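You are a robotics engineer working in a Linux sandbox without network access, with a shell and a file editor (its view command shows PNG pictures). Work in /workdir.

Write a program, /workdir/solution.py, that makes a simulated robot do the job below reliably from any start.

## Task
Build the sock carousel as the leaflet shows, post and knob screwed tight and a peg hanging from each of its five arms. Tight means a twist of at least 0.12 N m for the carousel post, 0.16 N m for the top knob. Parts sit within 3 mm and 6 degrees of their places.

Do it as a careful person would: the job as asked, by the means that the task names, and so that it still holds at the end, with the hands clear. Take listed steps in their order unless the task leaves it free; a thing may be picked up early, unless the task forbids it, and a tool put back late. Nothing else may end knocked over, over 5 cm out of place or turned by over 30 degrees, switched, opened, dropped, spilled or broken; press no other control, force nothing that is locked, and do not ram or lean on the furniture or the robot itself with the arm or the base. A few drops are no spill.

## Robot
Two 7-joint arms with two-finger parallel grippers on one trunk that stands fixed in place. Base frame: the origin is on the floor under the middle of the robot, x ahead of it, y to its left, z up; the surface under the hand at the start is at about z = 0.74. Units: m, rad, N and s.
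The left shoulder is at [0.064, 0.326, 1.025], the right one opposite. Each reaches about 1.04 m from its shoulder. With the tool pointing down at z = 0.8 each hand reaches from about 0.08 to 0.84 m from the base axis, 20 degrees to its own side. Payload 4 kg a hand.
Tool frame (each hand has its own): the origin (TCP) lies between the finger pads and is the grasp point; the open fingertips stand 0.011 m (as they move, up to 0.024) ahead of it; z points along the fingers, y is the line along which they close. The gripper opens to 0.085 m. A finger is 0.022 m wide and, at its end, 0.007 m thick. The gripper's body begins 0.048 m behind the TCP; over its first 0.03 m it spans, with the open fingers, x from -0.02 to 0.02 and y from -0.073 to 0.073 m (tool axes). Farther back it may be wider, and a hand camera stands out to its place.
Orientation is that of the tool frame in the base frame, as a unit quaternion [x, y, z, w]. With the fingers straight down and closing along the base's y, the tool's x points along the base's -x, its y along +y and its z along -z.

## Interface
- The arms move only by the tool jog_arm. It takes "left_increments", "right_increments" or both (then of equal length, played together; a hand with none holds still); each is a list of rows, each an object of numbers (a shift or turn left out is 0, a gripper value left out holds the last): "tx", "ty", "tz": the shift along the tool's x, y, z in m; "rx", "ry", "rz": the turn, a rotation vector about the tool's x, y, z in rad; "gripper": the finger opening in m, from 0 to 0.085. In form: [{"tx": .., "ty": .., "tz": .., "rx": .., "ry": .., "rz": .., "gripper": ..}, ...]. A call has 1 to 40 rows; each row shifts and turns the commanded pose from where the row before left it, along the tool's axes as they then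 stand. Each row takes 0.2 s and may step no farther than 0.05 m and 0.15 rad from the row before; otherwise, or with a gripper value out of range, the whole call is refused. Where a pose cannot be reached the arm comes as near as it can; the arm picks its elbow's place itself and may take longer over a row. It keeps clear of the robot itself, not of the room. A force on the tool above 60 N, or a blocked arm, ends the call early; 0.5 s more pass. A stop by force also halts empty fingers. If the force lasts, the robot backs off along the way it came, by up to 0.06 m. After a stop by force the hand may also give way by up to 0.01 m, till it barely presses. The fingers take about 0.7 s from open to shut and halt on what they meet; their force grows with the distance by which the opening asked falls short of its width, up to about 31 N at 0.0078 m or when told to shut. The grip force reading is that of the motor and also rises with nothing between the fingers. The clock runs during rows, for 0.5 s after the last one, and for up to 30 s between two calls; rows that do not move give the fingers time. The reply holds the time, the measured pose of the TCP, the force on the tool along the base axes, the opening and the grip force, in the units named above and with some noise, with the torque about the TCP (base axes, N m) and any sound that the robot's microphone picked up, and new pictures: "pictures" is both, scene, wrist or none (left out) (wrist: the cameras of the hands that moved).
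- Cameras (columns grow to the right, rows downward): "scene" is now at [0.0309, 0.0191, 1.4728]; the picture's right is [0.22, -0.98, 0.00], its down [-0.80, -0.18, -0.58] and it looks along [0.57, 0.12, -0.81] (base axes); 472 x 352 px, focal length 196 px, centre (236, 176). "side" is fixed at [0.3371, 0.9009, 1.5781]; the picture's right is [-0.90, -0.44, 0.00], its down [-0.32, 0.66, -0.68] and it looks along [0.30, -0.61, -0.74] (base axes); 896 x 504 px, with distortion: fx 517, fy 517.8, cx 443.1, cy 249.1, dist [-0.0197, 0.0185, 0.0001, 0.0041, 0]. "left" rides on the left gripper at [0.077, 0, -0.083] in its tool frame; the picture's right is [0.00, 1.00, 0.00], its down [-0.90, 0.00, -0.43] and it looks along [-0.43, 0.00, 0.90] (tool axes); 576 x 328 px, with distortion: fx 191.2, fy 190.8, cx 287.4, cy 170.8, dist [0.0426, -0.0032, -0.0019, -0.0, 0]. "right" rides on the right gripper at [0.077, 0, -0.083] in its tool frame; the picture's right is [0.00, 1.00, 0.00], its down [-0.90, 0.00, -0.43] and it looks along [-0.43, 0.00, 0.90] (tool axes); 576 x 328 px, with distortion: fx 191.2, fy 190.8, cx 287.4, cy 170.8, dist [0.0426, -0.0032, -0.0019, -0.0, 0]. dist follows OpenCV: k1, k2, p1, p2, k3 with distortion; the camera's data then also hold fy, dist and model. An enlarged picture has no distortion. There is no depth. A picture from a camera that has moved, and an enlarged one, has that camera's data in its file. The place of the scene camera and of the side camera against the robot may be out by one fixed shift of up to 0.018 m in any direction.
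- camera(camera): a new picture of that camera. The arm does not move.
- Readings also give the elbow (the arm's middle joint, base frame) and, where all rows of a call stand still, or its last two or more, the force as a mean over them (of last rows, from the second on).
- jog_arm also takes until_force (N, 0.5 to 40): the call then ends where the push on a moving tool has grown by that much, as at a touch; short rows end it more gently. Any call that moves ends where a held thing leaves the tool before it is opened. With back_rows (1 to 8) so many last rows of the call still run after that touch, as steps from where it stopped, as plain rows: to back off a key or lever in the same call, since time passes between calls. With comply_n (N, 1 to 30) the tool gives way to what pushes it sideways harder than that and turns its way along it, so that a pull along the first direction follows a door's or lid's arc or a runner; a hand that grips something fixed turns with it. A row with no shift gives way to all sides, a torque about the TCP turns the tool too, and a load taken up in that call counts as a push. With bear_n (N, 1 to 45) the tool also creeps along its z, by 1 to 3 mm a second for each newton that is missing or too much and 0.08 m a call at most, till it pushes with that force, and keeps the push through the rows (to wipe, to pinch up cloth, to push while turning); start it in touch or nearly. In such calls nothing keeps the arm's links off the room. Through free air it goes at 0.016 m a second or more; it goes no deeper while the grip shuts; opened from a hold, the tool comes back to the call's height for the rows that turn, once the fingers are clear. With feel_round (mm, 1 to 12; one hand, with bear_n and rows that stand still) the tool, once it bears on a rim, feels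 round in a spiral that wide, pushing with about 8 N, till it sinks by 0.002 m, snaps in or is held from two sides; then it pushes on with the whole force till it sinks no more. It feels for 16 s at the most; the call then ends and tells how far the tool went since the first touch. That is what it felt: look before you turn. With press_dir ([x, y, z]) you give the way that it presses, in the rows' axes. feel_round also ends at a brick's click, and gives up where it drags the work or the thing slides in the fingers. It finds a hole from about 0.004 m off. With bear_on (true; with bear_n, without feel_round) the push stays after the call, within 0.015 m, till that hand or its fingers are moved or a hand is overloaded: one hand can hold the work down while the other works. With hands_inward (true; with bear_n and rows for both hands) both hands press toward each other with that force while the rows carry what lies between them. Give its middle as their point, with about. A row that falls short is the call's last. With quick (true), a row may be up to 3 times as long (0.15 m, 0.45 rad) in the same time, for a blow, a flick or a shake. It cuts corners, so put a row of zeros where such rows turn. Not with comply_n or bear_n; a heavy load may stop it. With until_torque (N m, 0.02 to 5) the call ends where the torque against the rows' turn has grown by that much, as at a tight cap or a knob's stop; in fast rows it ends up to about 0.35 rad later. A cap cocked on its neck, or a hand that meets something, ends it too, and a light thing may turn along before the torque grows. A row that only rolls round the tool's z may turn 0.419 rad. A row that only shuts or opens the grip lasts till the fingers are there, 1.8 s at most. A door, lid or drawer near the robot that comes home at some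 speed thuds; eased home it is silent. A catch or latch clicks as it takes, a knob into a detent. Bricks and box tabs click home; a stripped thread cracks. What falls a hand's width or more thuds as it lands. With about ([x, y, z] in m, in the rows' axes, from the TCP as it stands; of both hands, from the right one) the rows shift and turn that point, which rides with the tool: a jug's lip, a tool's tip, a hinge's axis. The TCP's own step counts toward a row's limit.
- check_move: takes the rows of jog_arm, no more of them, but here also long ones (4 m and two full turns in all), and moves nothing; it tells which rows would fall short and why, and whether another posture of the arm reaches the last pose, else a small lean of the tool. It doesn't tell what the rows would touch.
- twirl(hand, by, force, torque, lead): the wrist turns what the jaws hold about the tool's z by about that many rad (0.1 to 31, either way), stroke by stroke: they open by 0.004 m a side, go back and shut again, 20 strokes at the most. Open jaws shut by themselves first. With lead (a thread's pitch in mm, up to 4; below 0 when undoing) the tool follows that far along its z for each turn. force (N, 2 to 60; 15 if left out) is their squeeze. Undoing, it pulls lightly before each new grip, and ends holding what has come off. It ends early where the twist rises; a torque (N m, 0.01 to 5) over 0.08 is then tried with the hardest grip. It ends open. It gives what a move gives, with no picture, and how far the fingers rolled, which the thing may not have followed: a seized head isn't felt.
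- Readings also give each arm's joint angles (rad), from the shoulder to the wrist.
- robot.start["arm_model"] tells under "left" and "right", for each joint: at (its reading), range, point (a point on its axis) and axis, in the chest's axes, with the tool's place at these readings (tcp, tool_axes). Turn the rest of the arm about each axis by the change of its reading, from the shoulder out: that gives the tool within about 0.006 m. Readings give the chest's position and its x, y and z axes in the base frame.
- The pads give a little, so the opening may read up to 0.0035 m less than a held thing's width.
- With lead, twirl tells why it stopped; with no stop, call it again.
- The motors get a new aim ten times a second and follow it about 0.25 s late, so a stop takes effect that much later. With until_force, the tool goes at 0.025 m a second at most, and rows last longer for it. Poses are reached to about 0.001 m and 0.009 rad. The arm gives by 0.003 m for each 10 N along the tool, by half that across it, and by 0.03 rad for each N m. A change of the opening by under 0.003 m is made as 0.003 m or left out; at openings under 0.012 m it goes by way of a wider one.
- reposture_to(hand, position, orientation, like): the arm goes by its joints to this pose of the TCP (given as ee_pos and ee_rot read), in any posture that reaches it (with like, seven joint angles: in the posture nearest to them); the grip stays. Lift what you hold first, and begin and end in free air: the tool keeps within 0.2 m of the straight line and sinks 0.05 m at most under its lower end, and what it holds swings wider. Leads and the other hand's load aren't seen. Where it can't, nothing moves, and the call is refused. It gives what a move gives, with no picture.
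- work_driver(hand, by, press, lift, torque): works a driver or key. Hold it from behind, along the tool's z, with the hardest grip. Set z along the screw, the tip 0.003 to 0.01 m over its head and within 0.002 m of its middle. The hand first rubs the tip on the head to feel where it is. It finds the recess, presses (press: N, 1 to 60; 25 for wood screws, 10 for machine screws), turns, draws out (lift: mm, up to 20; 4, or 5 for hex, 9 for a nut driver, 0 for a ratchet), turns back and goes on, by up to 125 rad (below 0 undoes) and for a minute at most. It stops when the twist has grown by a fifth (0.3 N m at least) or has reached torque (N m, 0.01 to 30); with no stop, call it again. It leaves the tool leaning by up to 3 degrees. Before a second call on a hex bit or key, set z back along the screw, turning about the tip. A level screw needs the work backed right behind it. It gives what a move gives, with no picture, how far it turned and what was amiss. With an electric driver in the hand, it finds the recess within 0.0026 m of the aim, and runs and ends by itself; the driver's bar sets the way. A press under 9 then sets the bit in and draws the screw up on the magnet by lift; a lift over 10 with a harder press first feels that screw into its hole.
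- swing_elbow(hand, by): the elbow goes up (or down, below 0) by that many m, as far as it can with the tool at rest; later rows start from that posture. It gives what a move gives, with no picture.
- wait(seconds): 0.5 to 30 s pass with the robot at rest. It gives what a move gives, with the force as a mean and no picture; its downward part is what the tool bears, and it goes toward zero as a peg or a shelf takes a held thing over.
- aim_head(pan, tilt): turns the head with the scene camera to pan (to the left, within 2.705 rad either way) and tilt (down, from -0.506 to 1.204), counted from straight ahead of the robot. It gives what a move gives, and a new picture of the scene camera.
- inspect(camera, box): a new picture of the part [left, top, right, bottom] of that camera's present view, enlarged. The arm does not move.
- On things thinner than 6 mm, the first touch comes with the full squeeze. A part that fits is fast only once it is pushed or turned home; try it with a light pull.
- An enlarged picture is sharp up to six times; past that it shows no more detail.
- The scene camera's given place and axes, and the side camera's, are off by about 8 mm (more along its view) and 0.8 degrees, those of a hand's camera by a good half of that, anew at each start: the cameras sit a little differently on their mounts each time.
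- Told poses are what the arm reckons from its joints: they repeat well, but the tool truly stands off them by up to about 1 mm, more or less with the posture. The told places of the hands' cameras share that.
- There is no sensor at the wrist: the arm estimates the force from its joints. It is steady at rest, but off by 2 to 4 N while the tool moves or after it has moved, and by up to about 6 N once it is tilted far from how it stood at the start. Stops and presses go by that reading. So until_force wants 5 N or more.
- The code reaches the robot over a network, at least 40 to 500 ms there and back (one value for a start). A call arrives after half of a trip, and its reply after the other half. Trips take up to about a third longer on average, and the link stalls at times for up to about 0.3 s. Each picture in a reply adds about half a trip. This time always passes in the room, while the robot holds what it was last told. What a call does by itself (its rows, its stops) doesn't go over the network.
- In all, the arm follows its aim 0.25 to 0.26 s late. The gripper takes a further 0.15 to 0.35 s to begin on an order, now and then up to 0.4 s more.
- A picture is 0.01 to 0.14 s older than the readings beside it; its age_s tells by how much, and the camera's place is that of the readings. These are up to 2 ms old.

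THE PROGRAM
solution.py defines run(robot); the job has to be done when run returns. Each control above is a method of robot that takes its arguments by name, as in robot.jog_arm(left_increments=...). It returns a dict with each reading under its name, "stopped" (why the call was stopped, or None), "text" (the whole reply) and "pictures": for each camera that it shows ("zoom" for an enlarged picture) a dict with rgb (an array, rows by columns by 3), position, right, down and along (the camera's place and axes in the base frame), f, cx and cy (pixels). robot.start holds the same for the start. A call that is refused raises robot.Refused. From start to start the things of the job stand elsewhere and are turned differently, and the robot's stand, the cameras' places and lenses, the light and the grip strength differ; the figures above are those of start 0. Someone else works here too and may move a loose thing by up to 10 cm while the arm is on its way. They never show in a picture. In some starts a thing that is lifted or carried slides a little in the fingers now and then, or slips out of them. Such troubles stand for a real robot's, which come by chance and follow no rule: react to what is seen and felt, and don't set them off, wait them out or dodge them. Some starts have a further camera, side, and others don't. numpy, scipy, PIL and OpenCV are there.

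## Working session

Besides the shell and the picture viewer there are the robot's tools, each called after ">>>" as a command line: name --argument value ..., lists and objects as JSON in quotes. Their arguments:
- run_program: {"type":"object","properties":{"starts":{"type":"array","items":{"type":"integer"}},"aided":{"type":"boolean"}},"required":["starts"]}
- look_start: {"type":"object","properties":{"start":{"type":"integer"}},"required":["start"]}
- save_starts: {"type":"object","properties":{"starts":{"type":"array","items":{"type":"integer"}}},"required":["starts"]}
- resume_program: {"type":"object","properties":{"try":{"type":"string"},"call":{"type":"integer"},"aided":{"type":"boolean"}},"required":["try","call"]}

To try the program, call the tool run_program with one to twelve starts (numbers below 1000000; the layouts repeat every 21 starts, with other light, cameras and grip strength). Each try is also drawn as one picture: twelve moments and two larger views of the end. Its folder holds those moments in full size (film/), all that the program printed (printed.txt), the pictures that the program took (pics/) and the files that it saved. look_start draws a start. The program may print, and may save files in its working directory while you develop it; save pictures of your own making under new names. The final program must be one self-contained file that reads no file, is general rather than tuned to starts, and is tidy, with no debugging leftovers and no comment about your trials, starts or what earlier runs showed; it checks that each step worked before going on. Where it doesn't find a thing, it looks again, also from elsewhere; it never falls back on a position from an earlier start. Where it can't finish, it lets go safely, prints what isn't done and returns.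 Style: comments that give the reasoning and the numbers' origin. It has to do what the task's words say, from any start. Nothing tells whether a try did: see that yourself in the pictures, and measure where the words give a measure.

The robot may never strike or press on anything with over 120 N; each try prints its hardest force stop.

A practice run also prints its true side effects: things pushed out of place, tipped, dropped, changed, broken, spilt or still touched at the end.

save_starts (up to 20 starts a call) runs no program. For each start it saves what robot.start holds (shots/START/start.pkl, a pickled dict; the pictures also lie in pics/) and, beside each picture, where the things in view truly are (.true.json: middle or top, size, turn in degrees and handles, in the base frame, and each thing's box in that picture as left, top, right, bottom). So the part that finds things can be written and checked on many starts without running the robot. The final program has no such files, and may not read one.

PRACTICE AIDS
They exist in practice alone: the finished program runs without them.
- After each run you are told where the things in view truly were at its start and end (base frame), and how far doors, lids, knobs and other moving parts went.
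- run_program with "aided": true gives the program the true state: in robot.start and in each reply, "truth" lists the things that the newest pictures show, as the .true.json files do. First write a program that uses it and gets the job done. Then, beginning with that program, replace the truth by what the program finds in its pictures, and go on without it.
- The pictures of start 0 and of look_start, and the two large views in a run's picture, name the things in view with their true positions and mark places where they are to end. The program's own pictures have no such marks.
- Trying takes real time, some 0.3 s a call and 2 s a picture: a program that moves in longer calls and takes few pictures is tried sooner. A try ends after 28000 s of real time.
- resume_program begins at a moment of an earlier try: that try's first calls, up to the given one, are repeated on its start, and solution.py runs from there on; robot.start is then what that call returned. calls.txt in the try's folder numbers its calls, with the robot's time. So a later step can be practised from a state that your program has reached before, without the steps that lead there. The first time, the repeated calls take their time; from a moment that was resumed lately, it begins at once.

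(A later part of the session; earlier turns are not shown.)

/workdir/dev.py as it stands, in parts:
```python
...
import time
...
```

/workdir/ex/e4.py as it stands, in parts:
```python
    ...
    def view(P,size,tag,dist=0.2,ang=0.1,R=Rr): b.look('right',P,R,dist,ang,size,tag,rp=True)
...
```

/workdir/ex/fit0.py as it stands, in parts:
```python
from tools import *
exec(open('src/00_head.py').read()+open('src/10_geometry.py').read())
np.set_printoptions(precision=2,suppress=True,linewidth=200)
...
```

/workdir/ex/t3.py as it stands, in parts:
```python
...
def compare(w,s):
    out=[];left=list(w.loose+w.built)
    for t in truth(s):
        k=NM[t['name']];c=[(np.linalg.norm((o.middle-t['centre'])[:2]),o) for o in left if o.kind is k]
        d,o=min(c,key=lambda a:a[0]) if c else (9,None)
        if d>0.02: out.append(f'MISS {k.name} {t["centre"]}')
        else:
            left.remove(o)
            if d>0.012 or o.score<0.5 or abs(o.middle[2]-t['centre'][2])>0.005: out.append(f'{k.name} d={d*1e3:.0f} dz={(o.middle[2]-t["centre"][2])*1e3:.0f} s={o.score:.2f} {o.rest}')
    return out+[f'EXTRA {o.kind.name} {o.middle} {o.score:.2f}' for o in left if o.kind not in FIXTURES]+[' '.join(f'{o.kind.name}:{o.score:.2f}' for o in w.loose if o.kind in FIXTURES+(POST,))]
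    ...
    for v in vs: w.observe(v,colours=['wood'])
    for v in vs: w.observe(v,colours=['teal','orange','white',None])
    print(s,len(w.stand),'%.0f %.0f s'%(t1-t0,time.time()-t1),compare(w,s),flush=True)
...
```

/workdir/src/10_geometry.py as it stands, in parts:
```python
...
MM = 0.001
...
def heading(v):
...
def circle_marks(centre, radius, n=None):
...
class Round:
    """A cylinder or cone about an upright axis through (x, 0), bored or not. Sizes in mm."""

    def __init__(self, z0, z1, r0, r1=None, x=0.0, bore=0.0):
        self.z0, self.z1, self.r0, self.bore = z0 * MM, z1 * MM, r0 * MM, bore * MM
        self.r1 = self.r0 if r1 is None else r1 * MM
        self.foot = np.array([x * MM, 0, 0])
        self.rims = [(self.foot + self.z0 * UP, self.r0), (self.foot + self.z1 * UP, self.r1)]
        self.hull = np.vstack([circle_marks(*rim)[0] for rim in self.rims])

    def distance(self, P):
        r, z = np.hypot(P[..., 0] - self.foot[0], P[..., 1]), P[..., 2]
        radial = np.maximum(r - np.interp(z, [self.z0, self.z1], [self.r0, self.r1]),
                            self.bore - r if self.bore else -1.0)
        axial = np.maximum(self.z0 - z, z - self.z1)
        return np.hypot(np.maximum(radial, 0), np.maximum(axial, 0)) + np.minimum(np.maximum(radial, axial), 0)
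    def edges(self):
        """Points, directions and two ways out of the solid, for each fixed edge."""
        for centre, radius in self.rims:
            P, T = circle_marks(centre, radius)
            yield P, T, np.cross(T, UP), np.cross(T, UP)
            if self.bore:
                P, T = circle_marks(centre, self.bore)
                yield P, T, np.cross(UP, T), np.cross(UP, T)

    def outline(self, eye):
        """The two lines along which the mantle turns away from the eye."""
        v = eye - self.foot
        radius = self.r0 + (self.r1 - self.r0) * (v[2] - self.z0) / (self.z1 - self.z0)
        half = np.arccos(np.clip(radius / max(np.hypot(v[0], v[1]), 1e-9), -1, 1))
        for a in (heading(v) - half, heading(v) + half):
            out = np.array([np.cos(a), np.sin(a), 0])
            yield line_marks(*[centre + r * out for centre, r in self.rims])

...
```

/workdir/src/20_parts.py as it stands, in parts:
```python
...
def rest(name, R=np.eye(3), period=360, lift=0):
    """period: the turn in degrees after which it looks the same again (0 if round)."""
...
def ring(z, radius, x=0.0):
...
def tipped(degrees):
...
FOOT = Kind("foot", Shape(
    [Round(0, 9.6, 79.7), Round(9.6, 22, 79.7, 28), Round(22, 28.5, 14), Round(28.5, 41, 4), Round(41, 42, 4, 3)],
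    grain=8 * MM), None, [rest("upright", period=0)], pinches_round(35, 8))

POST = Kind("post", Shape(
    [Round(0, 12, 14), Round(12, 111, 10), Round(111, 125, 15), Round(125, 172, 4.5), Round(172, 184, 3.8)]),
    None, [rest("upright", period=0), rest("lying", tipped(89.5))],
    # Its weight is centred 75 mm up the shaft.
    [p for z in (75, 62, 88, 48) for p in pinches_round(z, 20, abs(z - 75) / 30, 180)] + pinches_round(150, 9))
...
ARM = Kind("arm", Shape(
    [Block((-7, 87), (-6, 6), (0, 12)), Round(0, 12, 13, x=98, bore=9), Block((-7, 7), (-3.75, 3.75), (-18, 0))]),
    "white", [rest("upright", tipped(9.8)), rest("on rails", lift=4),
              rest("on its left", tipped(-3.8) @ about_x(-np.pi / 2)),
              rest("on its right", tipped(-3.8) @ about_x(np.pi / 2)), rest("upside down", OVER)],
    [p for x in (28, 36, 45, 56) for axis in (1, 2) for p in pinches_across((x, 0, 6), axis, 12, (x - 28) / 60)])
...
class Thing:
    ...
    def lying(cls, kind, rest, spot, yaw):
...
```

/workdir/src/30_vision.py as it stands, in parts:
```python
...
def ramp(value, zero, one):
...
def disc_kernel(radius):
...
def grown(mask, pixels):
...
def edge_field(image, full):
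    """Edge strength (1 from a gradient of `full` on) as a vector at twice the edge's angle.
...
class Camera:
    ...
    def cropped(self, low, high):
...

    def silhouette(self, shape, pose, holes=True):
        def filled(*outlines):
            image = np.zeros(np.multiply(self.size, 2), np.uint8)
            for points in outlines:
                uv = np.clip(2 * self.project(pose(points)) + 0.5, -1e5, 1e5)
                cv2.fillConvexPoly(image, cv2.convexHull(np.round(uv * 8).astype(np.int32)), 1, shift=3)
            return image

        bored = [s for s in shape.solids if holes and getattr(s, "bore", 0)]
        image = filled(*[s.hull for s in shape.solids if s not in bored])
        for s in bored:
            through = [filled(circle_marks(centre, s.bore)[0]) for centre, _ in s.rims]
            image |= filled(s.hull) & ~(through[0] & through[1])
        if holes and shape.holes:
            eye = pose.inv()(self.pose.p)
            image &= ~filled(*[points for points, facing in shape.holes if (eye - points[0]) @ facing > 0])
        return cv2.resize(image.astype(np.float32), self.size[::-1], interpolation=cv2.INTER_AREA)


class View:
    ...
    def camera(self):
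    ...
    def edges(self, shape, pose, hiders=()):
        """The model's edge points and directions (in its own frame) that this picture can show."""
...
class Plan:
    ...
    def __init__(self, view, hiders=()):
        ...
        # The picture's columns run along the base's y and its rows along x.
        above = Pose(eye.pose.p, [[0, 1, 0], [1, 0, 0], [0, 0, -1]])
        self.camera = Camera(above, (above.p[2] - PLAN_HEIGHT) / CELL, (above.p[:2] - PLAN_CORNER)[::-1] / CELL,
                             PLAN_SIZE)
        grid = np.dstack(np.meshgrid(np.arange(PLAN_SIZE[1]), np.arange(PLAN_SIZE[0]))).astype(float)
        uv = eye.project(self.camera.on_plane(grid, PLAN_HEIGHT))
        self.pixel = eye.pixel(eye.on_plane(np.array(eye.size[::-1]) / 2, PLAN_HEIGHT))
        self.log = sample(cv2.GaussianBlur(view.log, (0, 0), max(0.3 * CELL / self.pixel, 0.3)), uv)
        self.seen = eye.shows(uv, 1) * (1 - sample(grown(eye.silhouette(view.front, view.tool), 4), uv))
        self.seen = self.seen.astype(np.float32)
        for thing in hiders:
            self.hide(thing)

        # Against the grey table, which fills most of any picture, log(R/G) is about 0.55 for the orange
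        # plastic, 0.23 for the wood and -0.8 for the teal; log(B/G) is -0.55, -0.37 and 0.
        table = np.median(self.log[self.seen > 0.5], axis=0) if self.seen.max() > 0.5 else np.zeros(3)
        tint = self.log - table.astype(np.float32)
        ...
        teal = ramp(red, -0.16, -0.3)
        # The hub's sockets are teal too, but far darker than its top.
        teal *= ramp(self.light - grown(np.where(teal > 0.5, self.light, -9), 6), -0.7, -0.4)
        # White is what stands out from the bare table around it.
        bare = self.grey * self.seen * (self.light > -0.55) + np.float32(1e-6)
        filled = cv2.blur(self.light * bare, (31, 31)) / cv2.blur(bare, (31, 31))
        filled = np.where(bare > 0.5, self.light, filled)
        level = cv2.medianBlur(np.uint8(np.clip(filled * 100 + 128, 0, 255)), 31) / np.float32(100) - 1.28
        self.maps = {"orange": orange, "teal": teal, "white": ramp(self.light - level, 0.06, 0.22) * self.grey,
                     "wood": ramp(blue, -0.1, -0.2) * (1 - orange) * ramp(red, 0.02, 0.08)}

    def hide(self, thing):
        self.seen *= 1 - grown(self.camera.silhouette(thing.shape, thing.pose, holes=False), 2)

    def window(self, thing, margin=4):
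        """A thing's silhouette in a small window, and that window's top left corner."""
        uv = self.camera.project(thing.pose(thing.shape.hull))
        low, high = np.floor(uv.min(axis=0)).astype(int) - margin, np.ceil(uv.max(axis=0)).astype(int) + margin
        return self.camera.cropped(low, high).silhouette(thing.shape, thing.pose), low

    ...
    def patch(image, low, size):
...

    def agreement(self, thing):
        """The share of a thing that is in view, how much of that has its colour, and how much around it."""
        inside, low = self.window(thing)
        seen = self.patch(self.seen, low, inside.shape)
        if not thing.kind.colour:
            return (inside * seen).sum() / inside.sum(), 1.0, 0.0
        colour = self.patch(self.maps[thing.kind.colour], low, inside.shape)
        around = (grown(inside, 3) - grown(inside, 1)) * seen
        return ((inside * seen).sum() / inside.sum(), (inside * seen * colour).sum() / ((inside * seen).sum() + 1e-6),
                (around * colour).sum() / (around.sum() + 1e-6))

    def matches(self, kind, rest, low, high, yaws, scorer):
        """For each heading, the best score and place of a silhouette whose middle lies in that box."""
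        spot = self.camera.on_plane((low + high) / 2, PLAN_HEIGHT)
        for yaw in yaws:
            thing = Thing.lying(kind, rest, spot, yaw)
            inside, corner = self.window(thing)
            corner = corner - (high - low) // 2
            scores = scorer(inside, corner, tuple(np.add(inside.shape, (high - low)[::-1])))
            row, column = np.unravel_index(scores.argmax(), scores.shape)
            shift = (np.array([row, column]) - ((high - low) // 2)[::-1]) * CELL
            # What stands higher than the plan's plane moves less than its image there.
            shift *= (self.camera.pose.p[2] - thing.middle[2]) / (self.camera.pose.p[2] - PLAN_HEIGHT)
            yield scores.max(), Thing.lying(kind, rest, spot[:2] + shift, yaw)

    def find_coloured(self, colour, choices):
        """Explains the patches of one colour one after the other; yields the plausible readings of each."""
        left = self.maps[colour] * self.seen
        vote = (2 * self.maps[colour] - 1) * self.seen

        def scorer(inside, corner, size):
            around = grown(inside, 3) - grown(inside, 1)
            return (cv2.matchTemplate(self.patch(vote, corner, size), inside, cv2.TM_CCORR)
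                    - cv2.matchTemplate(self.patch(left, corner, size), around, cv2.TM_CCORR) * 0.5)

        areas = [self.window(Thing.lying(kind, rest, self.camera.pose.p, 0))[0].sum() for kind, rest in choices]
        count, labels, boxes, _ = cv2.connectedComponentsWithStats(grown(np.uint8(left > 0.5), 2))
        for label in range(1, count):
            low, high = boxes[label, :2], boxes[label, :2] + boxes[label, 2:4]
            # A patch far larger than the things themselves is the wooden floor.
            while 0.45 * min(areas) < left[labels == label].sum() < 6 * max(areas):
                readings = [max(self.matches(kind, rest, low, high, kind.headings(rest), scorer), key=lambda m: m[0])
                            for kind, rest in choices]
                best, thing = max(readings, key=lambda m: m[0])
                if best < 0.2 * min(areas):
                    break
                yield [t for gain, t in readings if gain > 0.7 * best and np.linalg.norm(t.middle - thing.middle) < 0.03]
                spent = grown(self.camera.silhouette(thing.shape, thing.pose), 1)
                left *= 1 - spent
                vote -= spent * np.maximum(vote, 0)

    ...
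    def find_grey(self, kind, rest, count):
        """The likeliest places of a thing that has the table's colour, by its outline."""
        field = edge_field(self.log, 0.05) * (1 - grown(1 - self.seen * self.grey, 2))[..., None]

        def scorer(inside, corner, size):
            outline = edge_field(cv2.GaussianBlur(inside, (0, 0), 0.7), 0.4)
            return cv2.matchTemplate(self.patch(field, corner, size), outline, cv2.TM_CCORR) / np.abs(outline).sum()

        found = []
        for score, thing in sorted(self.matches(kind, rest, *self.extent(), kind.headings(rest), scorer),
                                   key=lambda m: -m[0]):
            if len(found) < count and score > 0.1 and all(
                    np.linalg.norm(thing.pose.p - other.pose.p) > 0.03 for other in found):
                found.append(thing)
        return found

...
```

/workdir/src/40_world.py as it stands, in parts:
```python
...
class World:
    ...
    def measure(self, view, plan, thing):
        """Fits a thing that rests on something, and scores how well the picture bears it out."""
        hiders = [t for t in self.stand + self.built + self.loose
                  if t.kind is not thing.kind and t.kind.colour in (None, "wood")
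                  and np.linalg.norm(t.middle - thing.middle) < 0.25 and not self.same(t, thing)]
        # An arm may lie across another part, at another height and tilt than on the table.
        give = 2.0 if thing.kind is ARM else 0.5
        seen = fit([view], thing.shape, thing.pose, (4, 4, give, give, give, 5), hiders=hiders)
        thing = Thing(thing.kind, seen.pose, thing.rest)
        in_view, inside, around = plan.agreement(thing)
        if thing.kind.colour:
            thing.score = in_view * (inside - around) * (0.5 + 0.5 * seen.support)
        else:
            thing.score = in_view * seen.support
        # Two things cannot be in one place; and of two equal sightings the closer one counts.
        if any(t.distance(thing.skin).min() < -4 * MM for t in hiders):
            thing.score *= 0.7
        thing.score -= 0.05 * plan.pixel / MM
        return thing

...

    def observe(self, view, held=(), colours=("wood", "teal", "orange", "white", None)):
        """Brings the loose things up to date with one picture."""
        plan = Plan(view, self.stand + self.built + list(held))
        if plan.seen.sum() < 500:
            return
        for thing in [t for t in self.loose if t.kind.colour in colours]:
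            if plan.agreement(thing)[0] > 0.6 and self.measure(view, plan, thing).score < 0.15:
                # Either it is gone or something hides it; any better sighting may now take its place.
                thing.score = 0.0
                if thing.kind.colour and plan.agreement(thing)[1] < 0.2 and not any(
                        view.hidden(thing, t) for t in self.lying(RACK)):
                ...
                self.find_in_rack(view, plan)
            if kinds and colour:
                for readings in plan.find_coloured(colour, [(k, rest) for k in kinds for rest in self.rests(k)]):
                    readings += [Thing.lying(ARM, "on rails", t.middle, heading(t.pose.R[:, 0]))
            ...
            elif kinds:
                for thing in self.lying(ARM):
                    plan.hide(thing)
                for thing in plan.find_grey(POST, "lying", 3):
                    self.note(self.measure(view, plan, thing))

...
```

View /workdir/v/a.png

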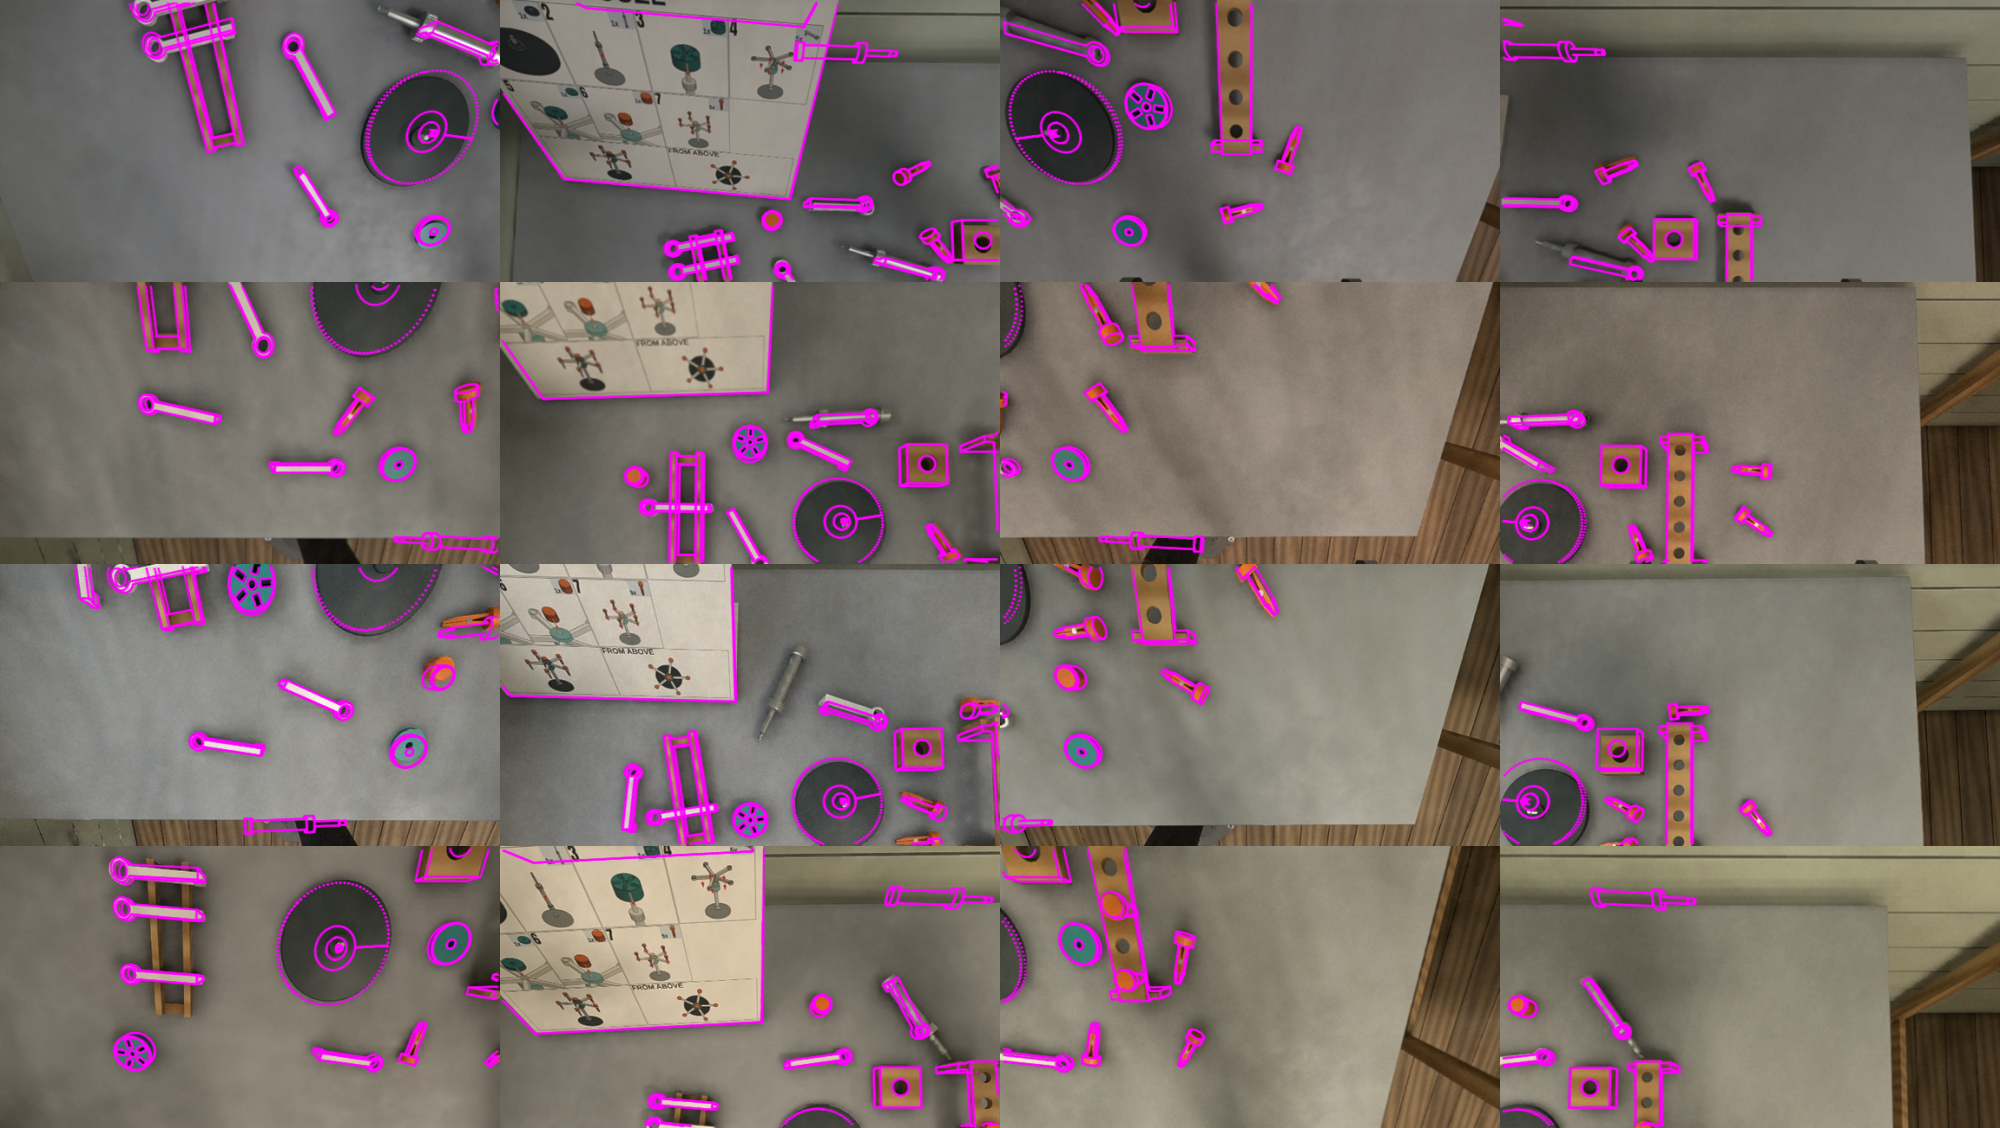

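```bash
cd /workdir; python - <<'E'
s=open('src/10_geometry.py').read()
s=s.replace('''    """A cylinder or cone about an upright axis through (x, 0), bored or not. Sizes in mm."""

    def __init__(self, z0, z1, r0, r1=None, x=0.0, bore=0.0):
''','''    """A cylinder or cone about an upright axis through (x, 0), bored or not. Sizes in mm.

    A blunt one meets its neighbours at so flat an angle that it shows no edges.
    """

    def __init__(self, z0, z1, r0, r1=None, x=0.0, bore=0.0, blunt=False):
''')
s=s.replace('''        self.hull = np.vstack([circle_marks(*rim)[0] for rim in self.rims])
''','''        self.hull = np.vstack([circle_marks(*rim)[0] for rim in self.rims])
        self.blunt = blunt
''')
s=s.replace('''        for centre, radius in self.rims:
            P, T''','''        for centre, radius in [] if self.blunt else self.rims:
            P, T''')
s=s.replace('''        half = np.arccos(np.clip(radius / max(np.hypot(v[0], v[1]), 1e-9), -1, 1))
        for a in (heading(v) - half, heading(v) + half):
''','''        if self.blunt or abs(radius) >= np.hypot(v[0], v[1]):
            return
        half = np.arccos(radius / np.hypot(v[0], v[1]))
        for a in (heading(v) - half, heading(v) + half):
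''')
open('src/10_geometry.py','w').write(s)
s=open('src/20_parts.py').read()
s=s.replace('''    [Round(0, 9.6, 79.7), Round(9.6, 22, 79.7, 28), Round(22, 28.5, 14), Round(28.5, 41, 4), Round(41, 42, 4, 3)],
    grain=8 * MM), None,''','''    [Round(0, 9.6, 79.7), Round(9.6, 22, 79.7, 28, blunt=True), Round(22, 28.5, 14, blunt=True),
     Round(28.5, 41, 4), Round(41, 42, 4, 3)], marks=[ring(28.5, 14)], grain=8 * MM),
    "dark",''')
s=s.replace('''    None, [rest("upright", period=0), rest("lying", tipped(89.5))],''','''    "metal", [rest("upright", period=0), rest("lying", tipped(89.5))],''')
open('src/20_parts.py','w').write(s)
s=open('src/30_vision.py').read()
a=s.index('        self.maps = {"orange": orange');b=s.index("    def hide(self, thing):")
s=s[:a]+'''        # Bare metal mirrors the room: it may be as grey as the table, but never as even.
        slope = np.hypot(*[cv2.Scharr(self.light, cv2.CV_32F, dx, 1 - dx) / 32 for dx in (0, 1)])
        uneven = cv2.morphologyEx(ramp(slope, 0.02, 0.04), cv2.MORPH_CLOSE, disc_kernel(4))
        self.maps = {"orange": orange, "teal": teal, "white": ramp(self.light - level, 0.06, 0.22) * self.grey,
                     "wood": ramp(blue, -0.1, -0.2) * (1 - orange) * ramp(red, 0.02, 0.08),
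                     "metal": uneven * self.grey, "dark": ramp(self.light, -0.15, -0.35) * self.grey}
        self.covered = grown(np.maximum(np.maximum(orange, teal), self.maps["white"]), 1)

    def open_to(self, colour):
        """Where a thing of that colour would show: parts may lie on the wood and hide it."""
        return self.seen * (1 - self.covered) if colour == "wood" else self.seen

'''+s[b:]
a=s.index('    def agreement');b=s.index("    def matches(")
s=s[:a]+'''    def agreement(self, thing):
        """The share of a thing that is in view, how much of that has its colour, and how much around it."""
        inside, low = self.window(thing)
        seen, usable, colour = [self.patch(image, low, inside.shape) for image in (
            self.seen, self.open_to(thing.kind.colour), self.maps[thing.kind.colour])]

        def share(region):
            return (region * usable * colour).sum() / ((region * usable).sum() + 1e-6)

        # Its two main solids must each be there: a bright streak is no arm without the ring.
        window = self.camera.cropped(low, low + inside.shape[::-1])
        weakest = min(share(inside * window.silhouette([solid], (), thing.pose)) for solid in thing.shape.solids[:2])
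        gap = 3 if thing.kind is POST else 1
        return ((inside * seen).sum() / inside.sum(), np.sqrt(share(inside) * weakest),
                share(grown(inside, gap + 2) - grown(inside, gap)))

'''+s[b:]
s=s.replace('''    def silhouette(self, shape, pose, holes=True):
''','''    def silhouette(self, solids, holes, pose):
        """What these solids cover in the picture. With holes None, their bores count as covered too."""
''').replace('''[s for s in shape.solids if holes and getattr(s, "bore", 0)]''','''[s for s in solids if holes is not None and getattr(s, "bore", 0)]''').replace("for s in shape.solids if s not in bored","for s in solids if s not in bored").replace("if holes and shape.holes:","if holes:").replace("in shape.holes if","in holes if")
s=s.replace("eye.silhouette(view.front, view.tool)","eye.silhouette(view.front.solids, None, view.tool)").replace("silhouette(thing.shape, thing.pose, holes=False)","silhouette(thing.shape.solids, None, thing.pose)").replace("silhouette(thing.shape, thing.pose)","silhouette(thing.shape.solids, thing.shape.holes, thing.pose)")
s=s.replace("def window(self, thing, margin=4)","def window(self, thing, margin=6)")
s=s.replace('''        left = self.maps[colour] * self.seen
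        vote = (2 * self.maps[colour] - 1) * self.seen
''','''        left = self.maps[colour] * self.open_to(colour)
        vote = (2 * self.maps[colour] - 1) * self.open_to(colour)
''').replace("grown(np.uint8(left > 0.5), 2))","grown(np.uint8(left > 0.5), 7 if colour == \"wood\" else 2))")
s=s.replace('''        def scorer(inside, corner, size):
            outline = edge_field(cv2.GaussianBlur(inside, (0, 0), 0.7), 0.4)
            return cv2.matchTemplate(self.patch(field, corner, size), outline, cv2.TM_CCORR) / np.abs(outline).sum()
''','''        vote = self.maps[kind.colour] * self.seen

        def scorer(inside, corner, size):
            outline = edge_field(cv2.GaussianBlur(inside, (0, 0), 0.7), 0.4)
            around = grown(inside, 5) - grown(inside, 3)
            lines = cv2.matchTemplate(self.patch(field, corner, size), outline, cv2.TM_CCORR) / np.abs(outline).sum()
            area = cv2.matchTemplate(self.patch(vote, corner, size), inside / inside.sum() - around / around.sum(),
                                     cv2.TM_CCORR)
            return lines + 0.3 * area
''').replace("score > 0.1 and","score > 0.25 and")
open('src/30_vision.py','w').write(s)
s=open('src/40_world.py').read()
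s=s.replace('''t.kind.colour in (None, "wood")''','''t.kind.colour in ("dark", "metal", "wood")''')
s=s.replace('''        if thing.kind.colour:
            thing.score = in_view * (inside - around) * (0.5 + 0.5 * seen.support)
        else:
            thing.score = in_view * seen.support
''','''        if thing.kind in (FOOT, POST):
            thing.score = in_view * (0.5 + 0.5 * (inside - around)) * seen.support
        else:
            thing.score = in_view * (inside - around) * (0.5 + 0.5 * seen.support)
''')
s=s.replace('''colours=("wood", "teal", "orange", "white", None)''','''colours=("wood", "teal", "orange", "white", "metal")''').replace("if thing.kind.colour and plan.agreement","if plan.agreement")
s=s.replace("            if kinds and colour:\n","            if kinds and colour != \"metal\":\n")
s=s.replace('''                for thing in self.lying(ARM):
                    plan.hide(thing)
''','''                for thing in self.lying(ARM):
                    if thing.score > 0.55:
                        plan.hide(thing)
''')
open('src/40_world.py','w').write(s)
E
sed -i "s/'white',None\]/'white','metal']/; s/if d>0.012 or o.score<0.5/if d>0.017 or o.score<0.45/" ex/t3.py; (python ex/t3.py 0 1 2 3 4 5 & python ex/t3.py 6 7 8 9 10 11; wait)
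```

```text
0 2 2 16 s ['arm d=3 dz=-12 s=0.39 upright', 'MISS arm [0.346, 0.133, 0.747]', 'post d=16 dz=-0 s=0.40 lying', 'MISS rack [0.6, -0.155, 0.771]', 'rails:0.61 holder:0.77 post:0.40']
6 2 2 16 s ['foot d=7 dz=-0 s=0.25 upright', 'arm d=16 dz=-12 s=0.40 upright', 'post d=6 dz=-0 s=0.38 lying', 'MISS rack [0.6, -0.105, 0.771]', 'rails:0.70 holder:0.79 post:0.38']
1 2 2 14 s ['foot d=10 dz=-0 s=0.29 upright', 'MISS arm [0.72, 0.02, 0.757]', 'arm d=16 dz=0 s=0.37 upright', 'post d=10 dz=-0 s=0.39 lying', 'rack d=6 dz=0 s=0.44 upright', 'EXTRA arm [0.72 0.04 0.75] 0.62', 'rails:0.50 rack:0.44 holder:0.84 post:0.39']
7 2 2 16 s ['foot d=9 dz=0 s=0.25 upright', 'rails:0.60 rack:0.48 holder:0.79 post:0.45']
2 2 2 12 s ['MISS foot [0.511, 0.019, 0.761]', 'MISS post [0.64, 0.022, 0.755]', 'MISS rack [0.6, -0.255, 0.771]', 'EXTRA arm [ 0.63 -0.01  0.76] 0.00', 'rails:0.64 holder:0.81']
8 2 2 21 s ['foot d=12 dz=-0 s=0.43 upright', 'post d=15 dz=-0 s=0.32 lying', 'rails:0.81 rack:0.61 holder:0.71 post:0.32']
3 2 2 15 s ['MISS arm [0.399, 0.402, 0.747]', 'post d=16 dz=-0 s=0.42 lying', 'rack d=11 dz=0 s=0.32 upright', 'rails:0.59 rack:0.32 holder:0.83 post:0.42']
9 2 2 14 s ['foot d=5 dz=-0 s=0.27 upright', 'arm d=7 dz=0 s=0.37 upright', 'post d=6 dz=-0 s=0.43 lying', 'rails:0.48 rack:0.50 holder:0.81 post:0.43']
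4 2 2 22 s ['foot d=15 dz=0 s=0.37 upright', 'arm d=7 dz=12 s=0.70 on rails', 'MISS post [0.854, 0.119, 0.755]', 'EXTRA post [ 0.29 -0.2   0.75] 0.30', 'EXTRA arm [0.86 0.1  0.75] 0.38', 'rails:0.74 rack:0.67 holder:0.77 post:0.30']
10 2 2 16 s ['foot d=1 dz=-0 s=0.30 upright', 'arm d=12 dz=-0 s=0.00 upright', 'arm d=14 dz=0 s=0.00 upright', 'MISS post [0.642, -0.099, 0.755]', 'rails:0.63 rack:0.71 holder:0.79']
5 2 2 13 s ['MISS foot [0.62, 0.006, 0.761]', 'arm d=14 dz=-0 s=0.36 upright', 'arm d=5 dz=-0 s=0.42 upright', 'MISS arm [0.789, 0.087, 0.747]', 'MISS post [0.595, -0.162, 0.755]', 'EXTRA arm [0.8  0.1  0.75] 0.54', 'EXTRA post [ 0.64 -0.2   0.75] 0.31', 'rails:0.45 rack:0.50 holder:0.86 post:0.31']
11 2 2 16 s ['foot d=5 dz=-0 s=0.33 upright', 'arm d=3 dz=-0 s=0.41 upright', 'arm d=2 dz=-12 s=0.47 upright', 'post d=7 dz=-0 s=0.35 lying', 'rack d=3 dz=0 s=0.31 upright', 'rails:0.73 holder:0.76 rack:0.31 post:0.35']
```

```bash
cd /workdir; ls -la . src ex; wc -l src/*.py; cat src/00_head.py src/10_geometry.py
```

```text
.:
total 52
drwxr-xr-x  9 agent agent 4096 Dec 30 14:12 .
drwxr-xr-x 22 root  root  4096 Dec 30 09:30 ..
-rw-r--r--  1 agent agent 1031 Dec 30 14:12 dev.py
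drwxr-xr-x  2 agent agent 4096 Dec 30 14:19 ex
drwxr-xr-x  2 agent agent 4096 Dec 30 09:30 pics
drwxr-xr-x 18 agent agent 4096 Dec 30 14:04 runs
drwxr-xr-x 42 agent agent 4096 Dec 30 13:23 shots
-rw-r--r--  1 agent agent 7568 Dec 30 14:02 solution.py
drwxr-xr-x  2 agent agent 4096 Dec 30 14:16 src
drwxr-xr-x  3 agent agent 4096 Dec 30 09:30 start0
-rw-r--r--  1 agent agent  944 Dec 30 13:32 tools.py
drwxr-xr-x  2 agent agent 4096 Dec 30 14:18 v

ex:
total 96
drwxr-xr-x 2 agent agent 4096 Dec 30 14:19 .
drwxr-xr-x 9 agent agent 4096 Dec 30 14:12 ..
-rw-r--r-- 1 agent agent 2567 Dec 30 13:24 base.py
-rw-r--r-- 1 agent agent 1492 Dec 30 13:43 cal0.py
-rw-r--r-- 1 agent agent  591 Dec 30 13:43 cal1.py
-rw-r--r-- 1 agent agent  908 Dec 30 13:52 cal2.py
-rw-r--r-- 1 agent agent 1705 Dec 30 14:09 col.py
-rw-r--r-- 1 agent agent 3380 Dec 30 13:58 dims.py
-rw-r--r-- 1 agent agent 1999 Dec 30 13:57 dims2.py
-rw-r--r-- 1 agent agent 1014 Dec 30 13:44 dls.py
-rw-r--r-- 1 agent agent 1192 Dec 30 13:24 e1.py
-rw-r--r-- 1 agent agent 2215 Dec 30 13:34 e2.py
-rw-r--r-- 1 agent agent 1463 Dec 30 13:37 e3.py
-rw-r--r-- 1 agent agent 2702 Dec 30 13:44 e4.py
-rw-r--r-- 1 agent agent  869 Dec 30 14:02 e5.py
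-rw-r--r-- 1 agent agent 3157 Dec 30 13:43 fit0.py
-rw-r--r-- 1 agent agent 1088 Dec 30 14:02 g1.py
-rw-r--r-- 1 agent agent  969 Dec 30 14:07 g2.py
-rw-r--r-- 1 agent agent 1971 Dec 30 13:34 kin.py
-rw-r--r-- 1 agent agent 1116 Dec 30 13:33 kin0.py
-rw-r--r-- 1 agent agent  520 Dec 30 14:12 t1.py
-rw-r--r-- 1 agent agent  562 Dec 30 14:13 t2.py
-rw-r--r-- 1 agent agent 1449 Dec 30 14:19 t3.py
-rw-r--r-- 1 agent agent 2161 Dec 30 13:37 util.py

src:
total 56
drwxr-xr-x 2 agent agent  4096 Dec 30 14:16 .
drwxr-xr-x 9 agent agent  4096 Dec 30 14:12 ..
-rw-r--r-- 1 agent agent   205 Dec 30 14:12 00_head.py
-rw-r--r-- 1 agent agent  7674 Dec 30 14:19 10_geometry.py
-rw-r--r-- 1 agent agent  7680 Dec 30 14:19 20_parts.py
-rw-r--r-- 1 agent agent 20167 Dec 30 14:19 30_vision.py
-rw-r--r-- 1 agent agent  6321 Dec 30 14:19 40_world.py
   11 src/00_head.py
  195 src/10_geometry.py
  164 src/20_parts.py
  368 src/30_vision.py
  122 src/40_world.py
  860 total
"""Builds the sock carousel."""

import functools
import itertools
from collections import namedtuple

import cv2
import numpy as np
from scipy import ndimage
from scipy.spatial.transform import Rotation

# ---------------------------------------------------------------- frames and solids

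MM = 0.001
UP = np.array([0.0, 0.0, 1.0])


def turn(rotvec):
    return Rotation.from_rotvec(rotvec).as_matrix()


def about_x(angle):
    return turn([angle, 0, 0])


def about_y(angle):
    return turn([0, angle, 0])


def about_z(angle):
    return turn([0, 0, angle])


def unit(v):
    v = np.asarray(v, float)
    return v / np.maximum(np.linalg.norm(v, axis=-1, keepdims=True), 1e-12)


def wrap(angle, period=2 * np.pi):
    return (angle + period / 2) % period - period / 2


def heading(v):
    return np.arctan2(v[1], v[0])


def angle_between(a, b):
    return np.arccos(np.clip(unit(a) @ unit(b), -1, 1))


def least_turn(a, b):
    """The smallest rotation that takes direction a to direction b."""
    return turn(unit(np.cross(a, b)) * angle_between(a, b))


class Pose:
    """A rigid frame. a @ b chains two frames; a(points) maps points out of frame a."""

    def __init__(self, p=(0, 0, 0), R=np.eye(3)):
        self.p, self.R = np.array(p, float), np.array(R, float)

    def __matmul__(self, other):
        return Pose(self(other.p), self.R @ other.R)

    def __call__(self, points):
        return np.asarray(points) @ self.R.T + self.p

    def inv(self):
        return Pose(-self.R.T @ self.p, self.R.T)

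    def shifted(self, by):
        return Pose(self.p + by, self.R)

    def turned(self, R, pivot):
        return Pose(R @ (self.p - pivot) + pivot, R @ self.R)

    def gap(self, other):
        """Distance and angle to another frame."""
        return np.linalg.norm(self.p - other.p), Rotation.from_matrix(self.R.T @ other.R).magnitude()

    def toward(self, other, share):
        rotvec = Rotation.from_matrix(self.R.T @ other.R).as_rotvec()
        return Pose(self.p + share * (other.p - self.p), self.R @ turn(share * rotvec))


def line_marks(a, b, spacing=2 * MM):
    """Points along a straight edge, each with the edge's direction."""
    a, b = np.asarray(a, float), np.asarray(b, float)
    n = max(2, int(np.linalg.norm(b - a) / spacing))
    return a + np.outer((np.arange(n) + 0.5) / n, b - a), np.tile(unit(b - a), (n, 1))


def circle_marks(centre, radius, n=None):
    n = n or int(np.clip(2 * np.pi * radius / (2 * MM), 24, 90))
    a = np.arange(n) * 2 * np.pi / n
    out = np.column_stack([np.cos(a), np.sin(a), 0 * a])
    return centre + radius * out, np.cross(UP, out)


class Round:
    """A cylinder or cone about an upright axis through (x, 0), bored or not. Sizes in mm.

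    A blunt one meets its neighbours at so flat an angle that it shows no edges.
    """

    def __init__(self, z0, z1, r0, r1=None, x=0.0, bore=0.0, blunt=False):
        self.z0, self.z1, self.r0, self.bore = z0 * MM, z1 * MM, r0 * MM, bore * MM
        self.r1 = self.r0 if r1 is None else r1 * MM
        self.foot = np.array([x * MM, 0, 0])
        self.rims = [(self.foot + self.z0 * UP, self.r0), (self.foot + self.z1 * UP, self.r1)]
        self.hull = np.vstack([circle_marks(*rim)[0] for rim in self.rims])
        self.blunt = blunt

    def distance(self, P):
        r, z = np.hypot(P[..., 0] - self.foot[0], P[..., 1]), P[..., 2]
        radial = np.maximum(r - np.interp(z, [self.z0, self.z1], [self.r0, self.r1]),
                            self.bore - r if self.bore else -1.0)
        axial = np.maximum(self.z0 - z, z - self.z1)
        return np.hypot(np.maximum(radial, 0), np.maximum(axial, 0)) + np.minimum(np.maximum(radial, axial), 0)

    def edges(self):
        """Points, directions and two ways out of the solid, for each fixed edge."""
        for centre, radius in [] if self.blunt else self.rims:
            P, T = circle_marks(centre, radius)
            yield P, T, np.cross(T, UP), np.cross(T, UP)
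            if self.bore:
                P, T = circle_marks(centre, self.bore)
                yield P, T, np.cross(UP, T), np.cross(UP, T)

    def outline(self, eye):
        """The two lines along which the mantle turns away from the eye."""
        v = eye - self.foot
        radius = self.r0 + (self.r1 - self.r0) * (v[2] - self.z0) / (self.z1 - self.z0)
        if self.blunt or abs(radius) >= np.hypot(v[0], v[1]):
            return
        half = np.arccos(radius / np.hypot(v[0], v[1]))
        for a in (heading(v) - half, heading(v) + half):
            out = np.array([np.cos(a), np.sin(a), 0])
            yield line_marks(*[centre + r * out for centre, r in self.rims])

    def skin(self, spacing):
        corners = np.array([[self.bore, self.z0], [self.r0, self.z0], [self.r1, self.z1], [self.bore, self.z1]])
        rings = np.unique(np.vstack([np.linspace(a, b, int(np.linalg.norm(b - a) / spacing) + 2)
                                     for a, b in zip(corners, corners[1:])]), axis=0)
        return np.vstack([circle_marks(self.foot + z * UP, r, int(2 * np.pi * r / spacing) + 6)[0] for r, z in rings])


class Block:
    """A box between two corners, in mm."""

    def __init__(self, x, y, z):
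        self.lo, self.hi = np.sort(np.array([x, y, z], float) * MM, axis=1).T
        self.hull = np.array(list(itertools.product(*zip(self.lo, self.hi))))

    def distance(self, P):
        d = np.maximum(self.lo - P, P - self.hi)
        return np.linalg.norm(np.maximum(d, 0), axis=-1) + np.minimum(d.max(axis=-1), 0)

    def edges(self):
        for a, b in itertools.combinations(self.hull, 2):
            if np.count_nonzero(a != b) == 1:
                P, T = line_marks(a, b)
                ways = np.diag(np.sign(a - (self.lo + self.hi) / 2))[a == b]
                yield P, T, np.tile(ways[0], (len(P), 1)), np.tile(ways[1], (len(P), 1))

    def outline(self, eye):
        return ()

    def skin(self, spacing):
        axes = [np.linspace(a, b, max(2, int(np.ceil((b - a) / spacing)) + 1)) for a, b in zip(self.lo, self.hi)]
        P = np.array(list(itertools.product(*axes)))
        return P[self.distance(P) > -1e-6]


class Shape:
    """A union of solids.

    marks are further edges in its surface; holes are the dark openings in its flat faces, each an
    outline and the way it faces; grain is the spacing of the points that stand for it as an obstacle.
    """

    def __init__(self, solids, marks=(), holes=(), grain=5 * MM):
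        self.solids, self.holes = solids, holes
        P, T, one, other = map(np.vstack, zip(*[e for s in solids for e in s.edges()]))
        # An edge that is buried in another solid, or flush with it, does not show.
        shows = np.minimum(self.distance(P + 0.3 * MM * one), self.distance(P + 0.3 * MM * other)) > 0.1 * MM
        self.marks = [(P[shows], T[shows])] + list(marks)
        self.hull = np.vstack([s.hull for s in solids])
        self.middle = (self.hull.min(axis=0) + self.hull.max(axis=0)) / 2
        self.radius = np.linalg.norm(self.hull - self.middle, axis=1).max()
        skin = np.vstack([s.skin(grain) for s in solids])
        self.skin = skin[self.distance(skin) > -0.1 * MM]

    def distance(self, P):
        return np.min([s.distance(P) for s in self.solids], axis=0)

    def hides(self, P, eye, margin, reach=0.2):
        """Which points have the shape between themselves and the eye (traced in growing steps)."""
        steps = np.geomspace(0.7 * MM, reach, 36)
        return self.distance(P[:, None] + steps[:, None] * unit(eye - P)[:, None]).min(axis=1) < margin

    def contours(self, eye):
        """Edge points and directions that an eye in the shape's frame can see."""
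        P, T = map(np.vstack, zip(*self.marks, *[line for s in self.solids for line in s.outline(eye)]))
        seen = ~self.hides(P, eye, -0.12 * MM, 2 * self.radius)
        return P[seen], T[seen]
```

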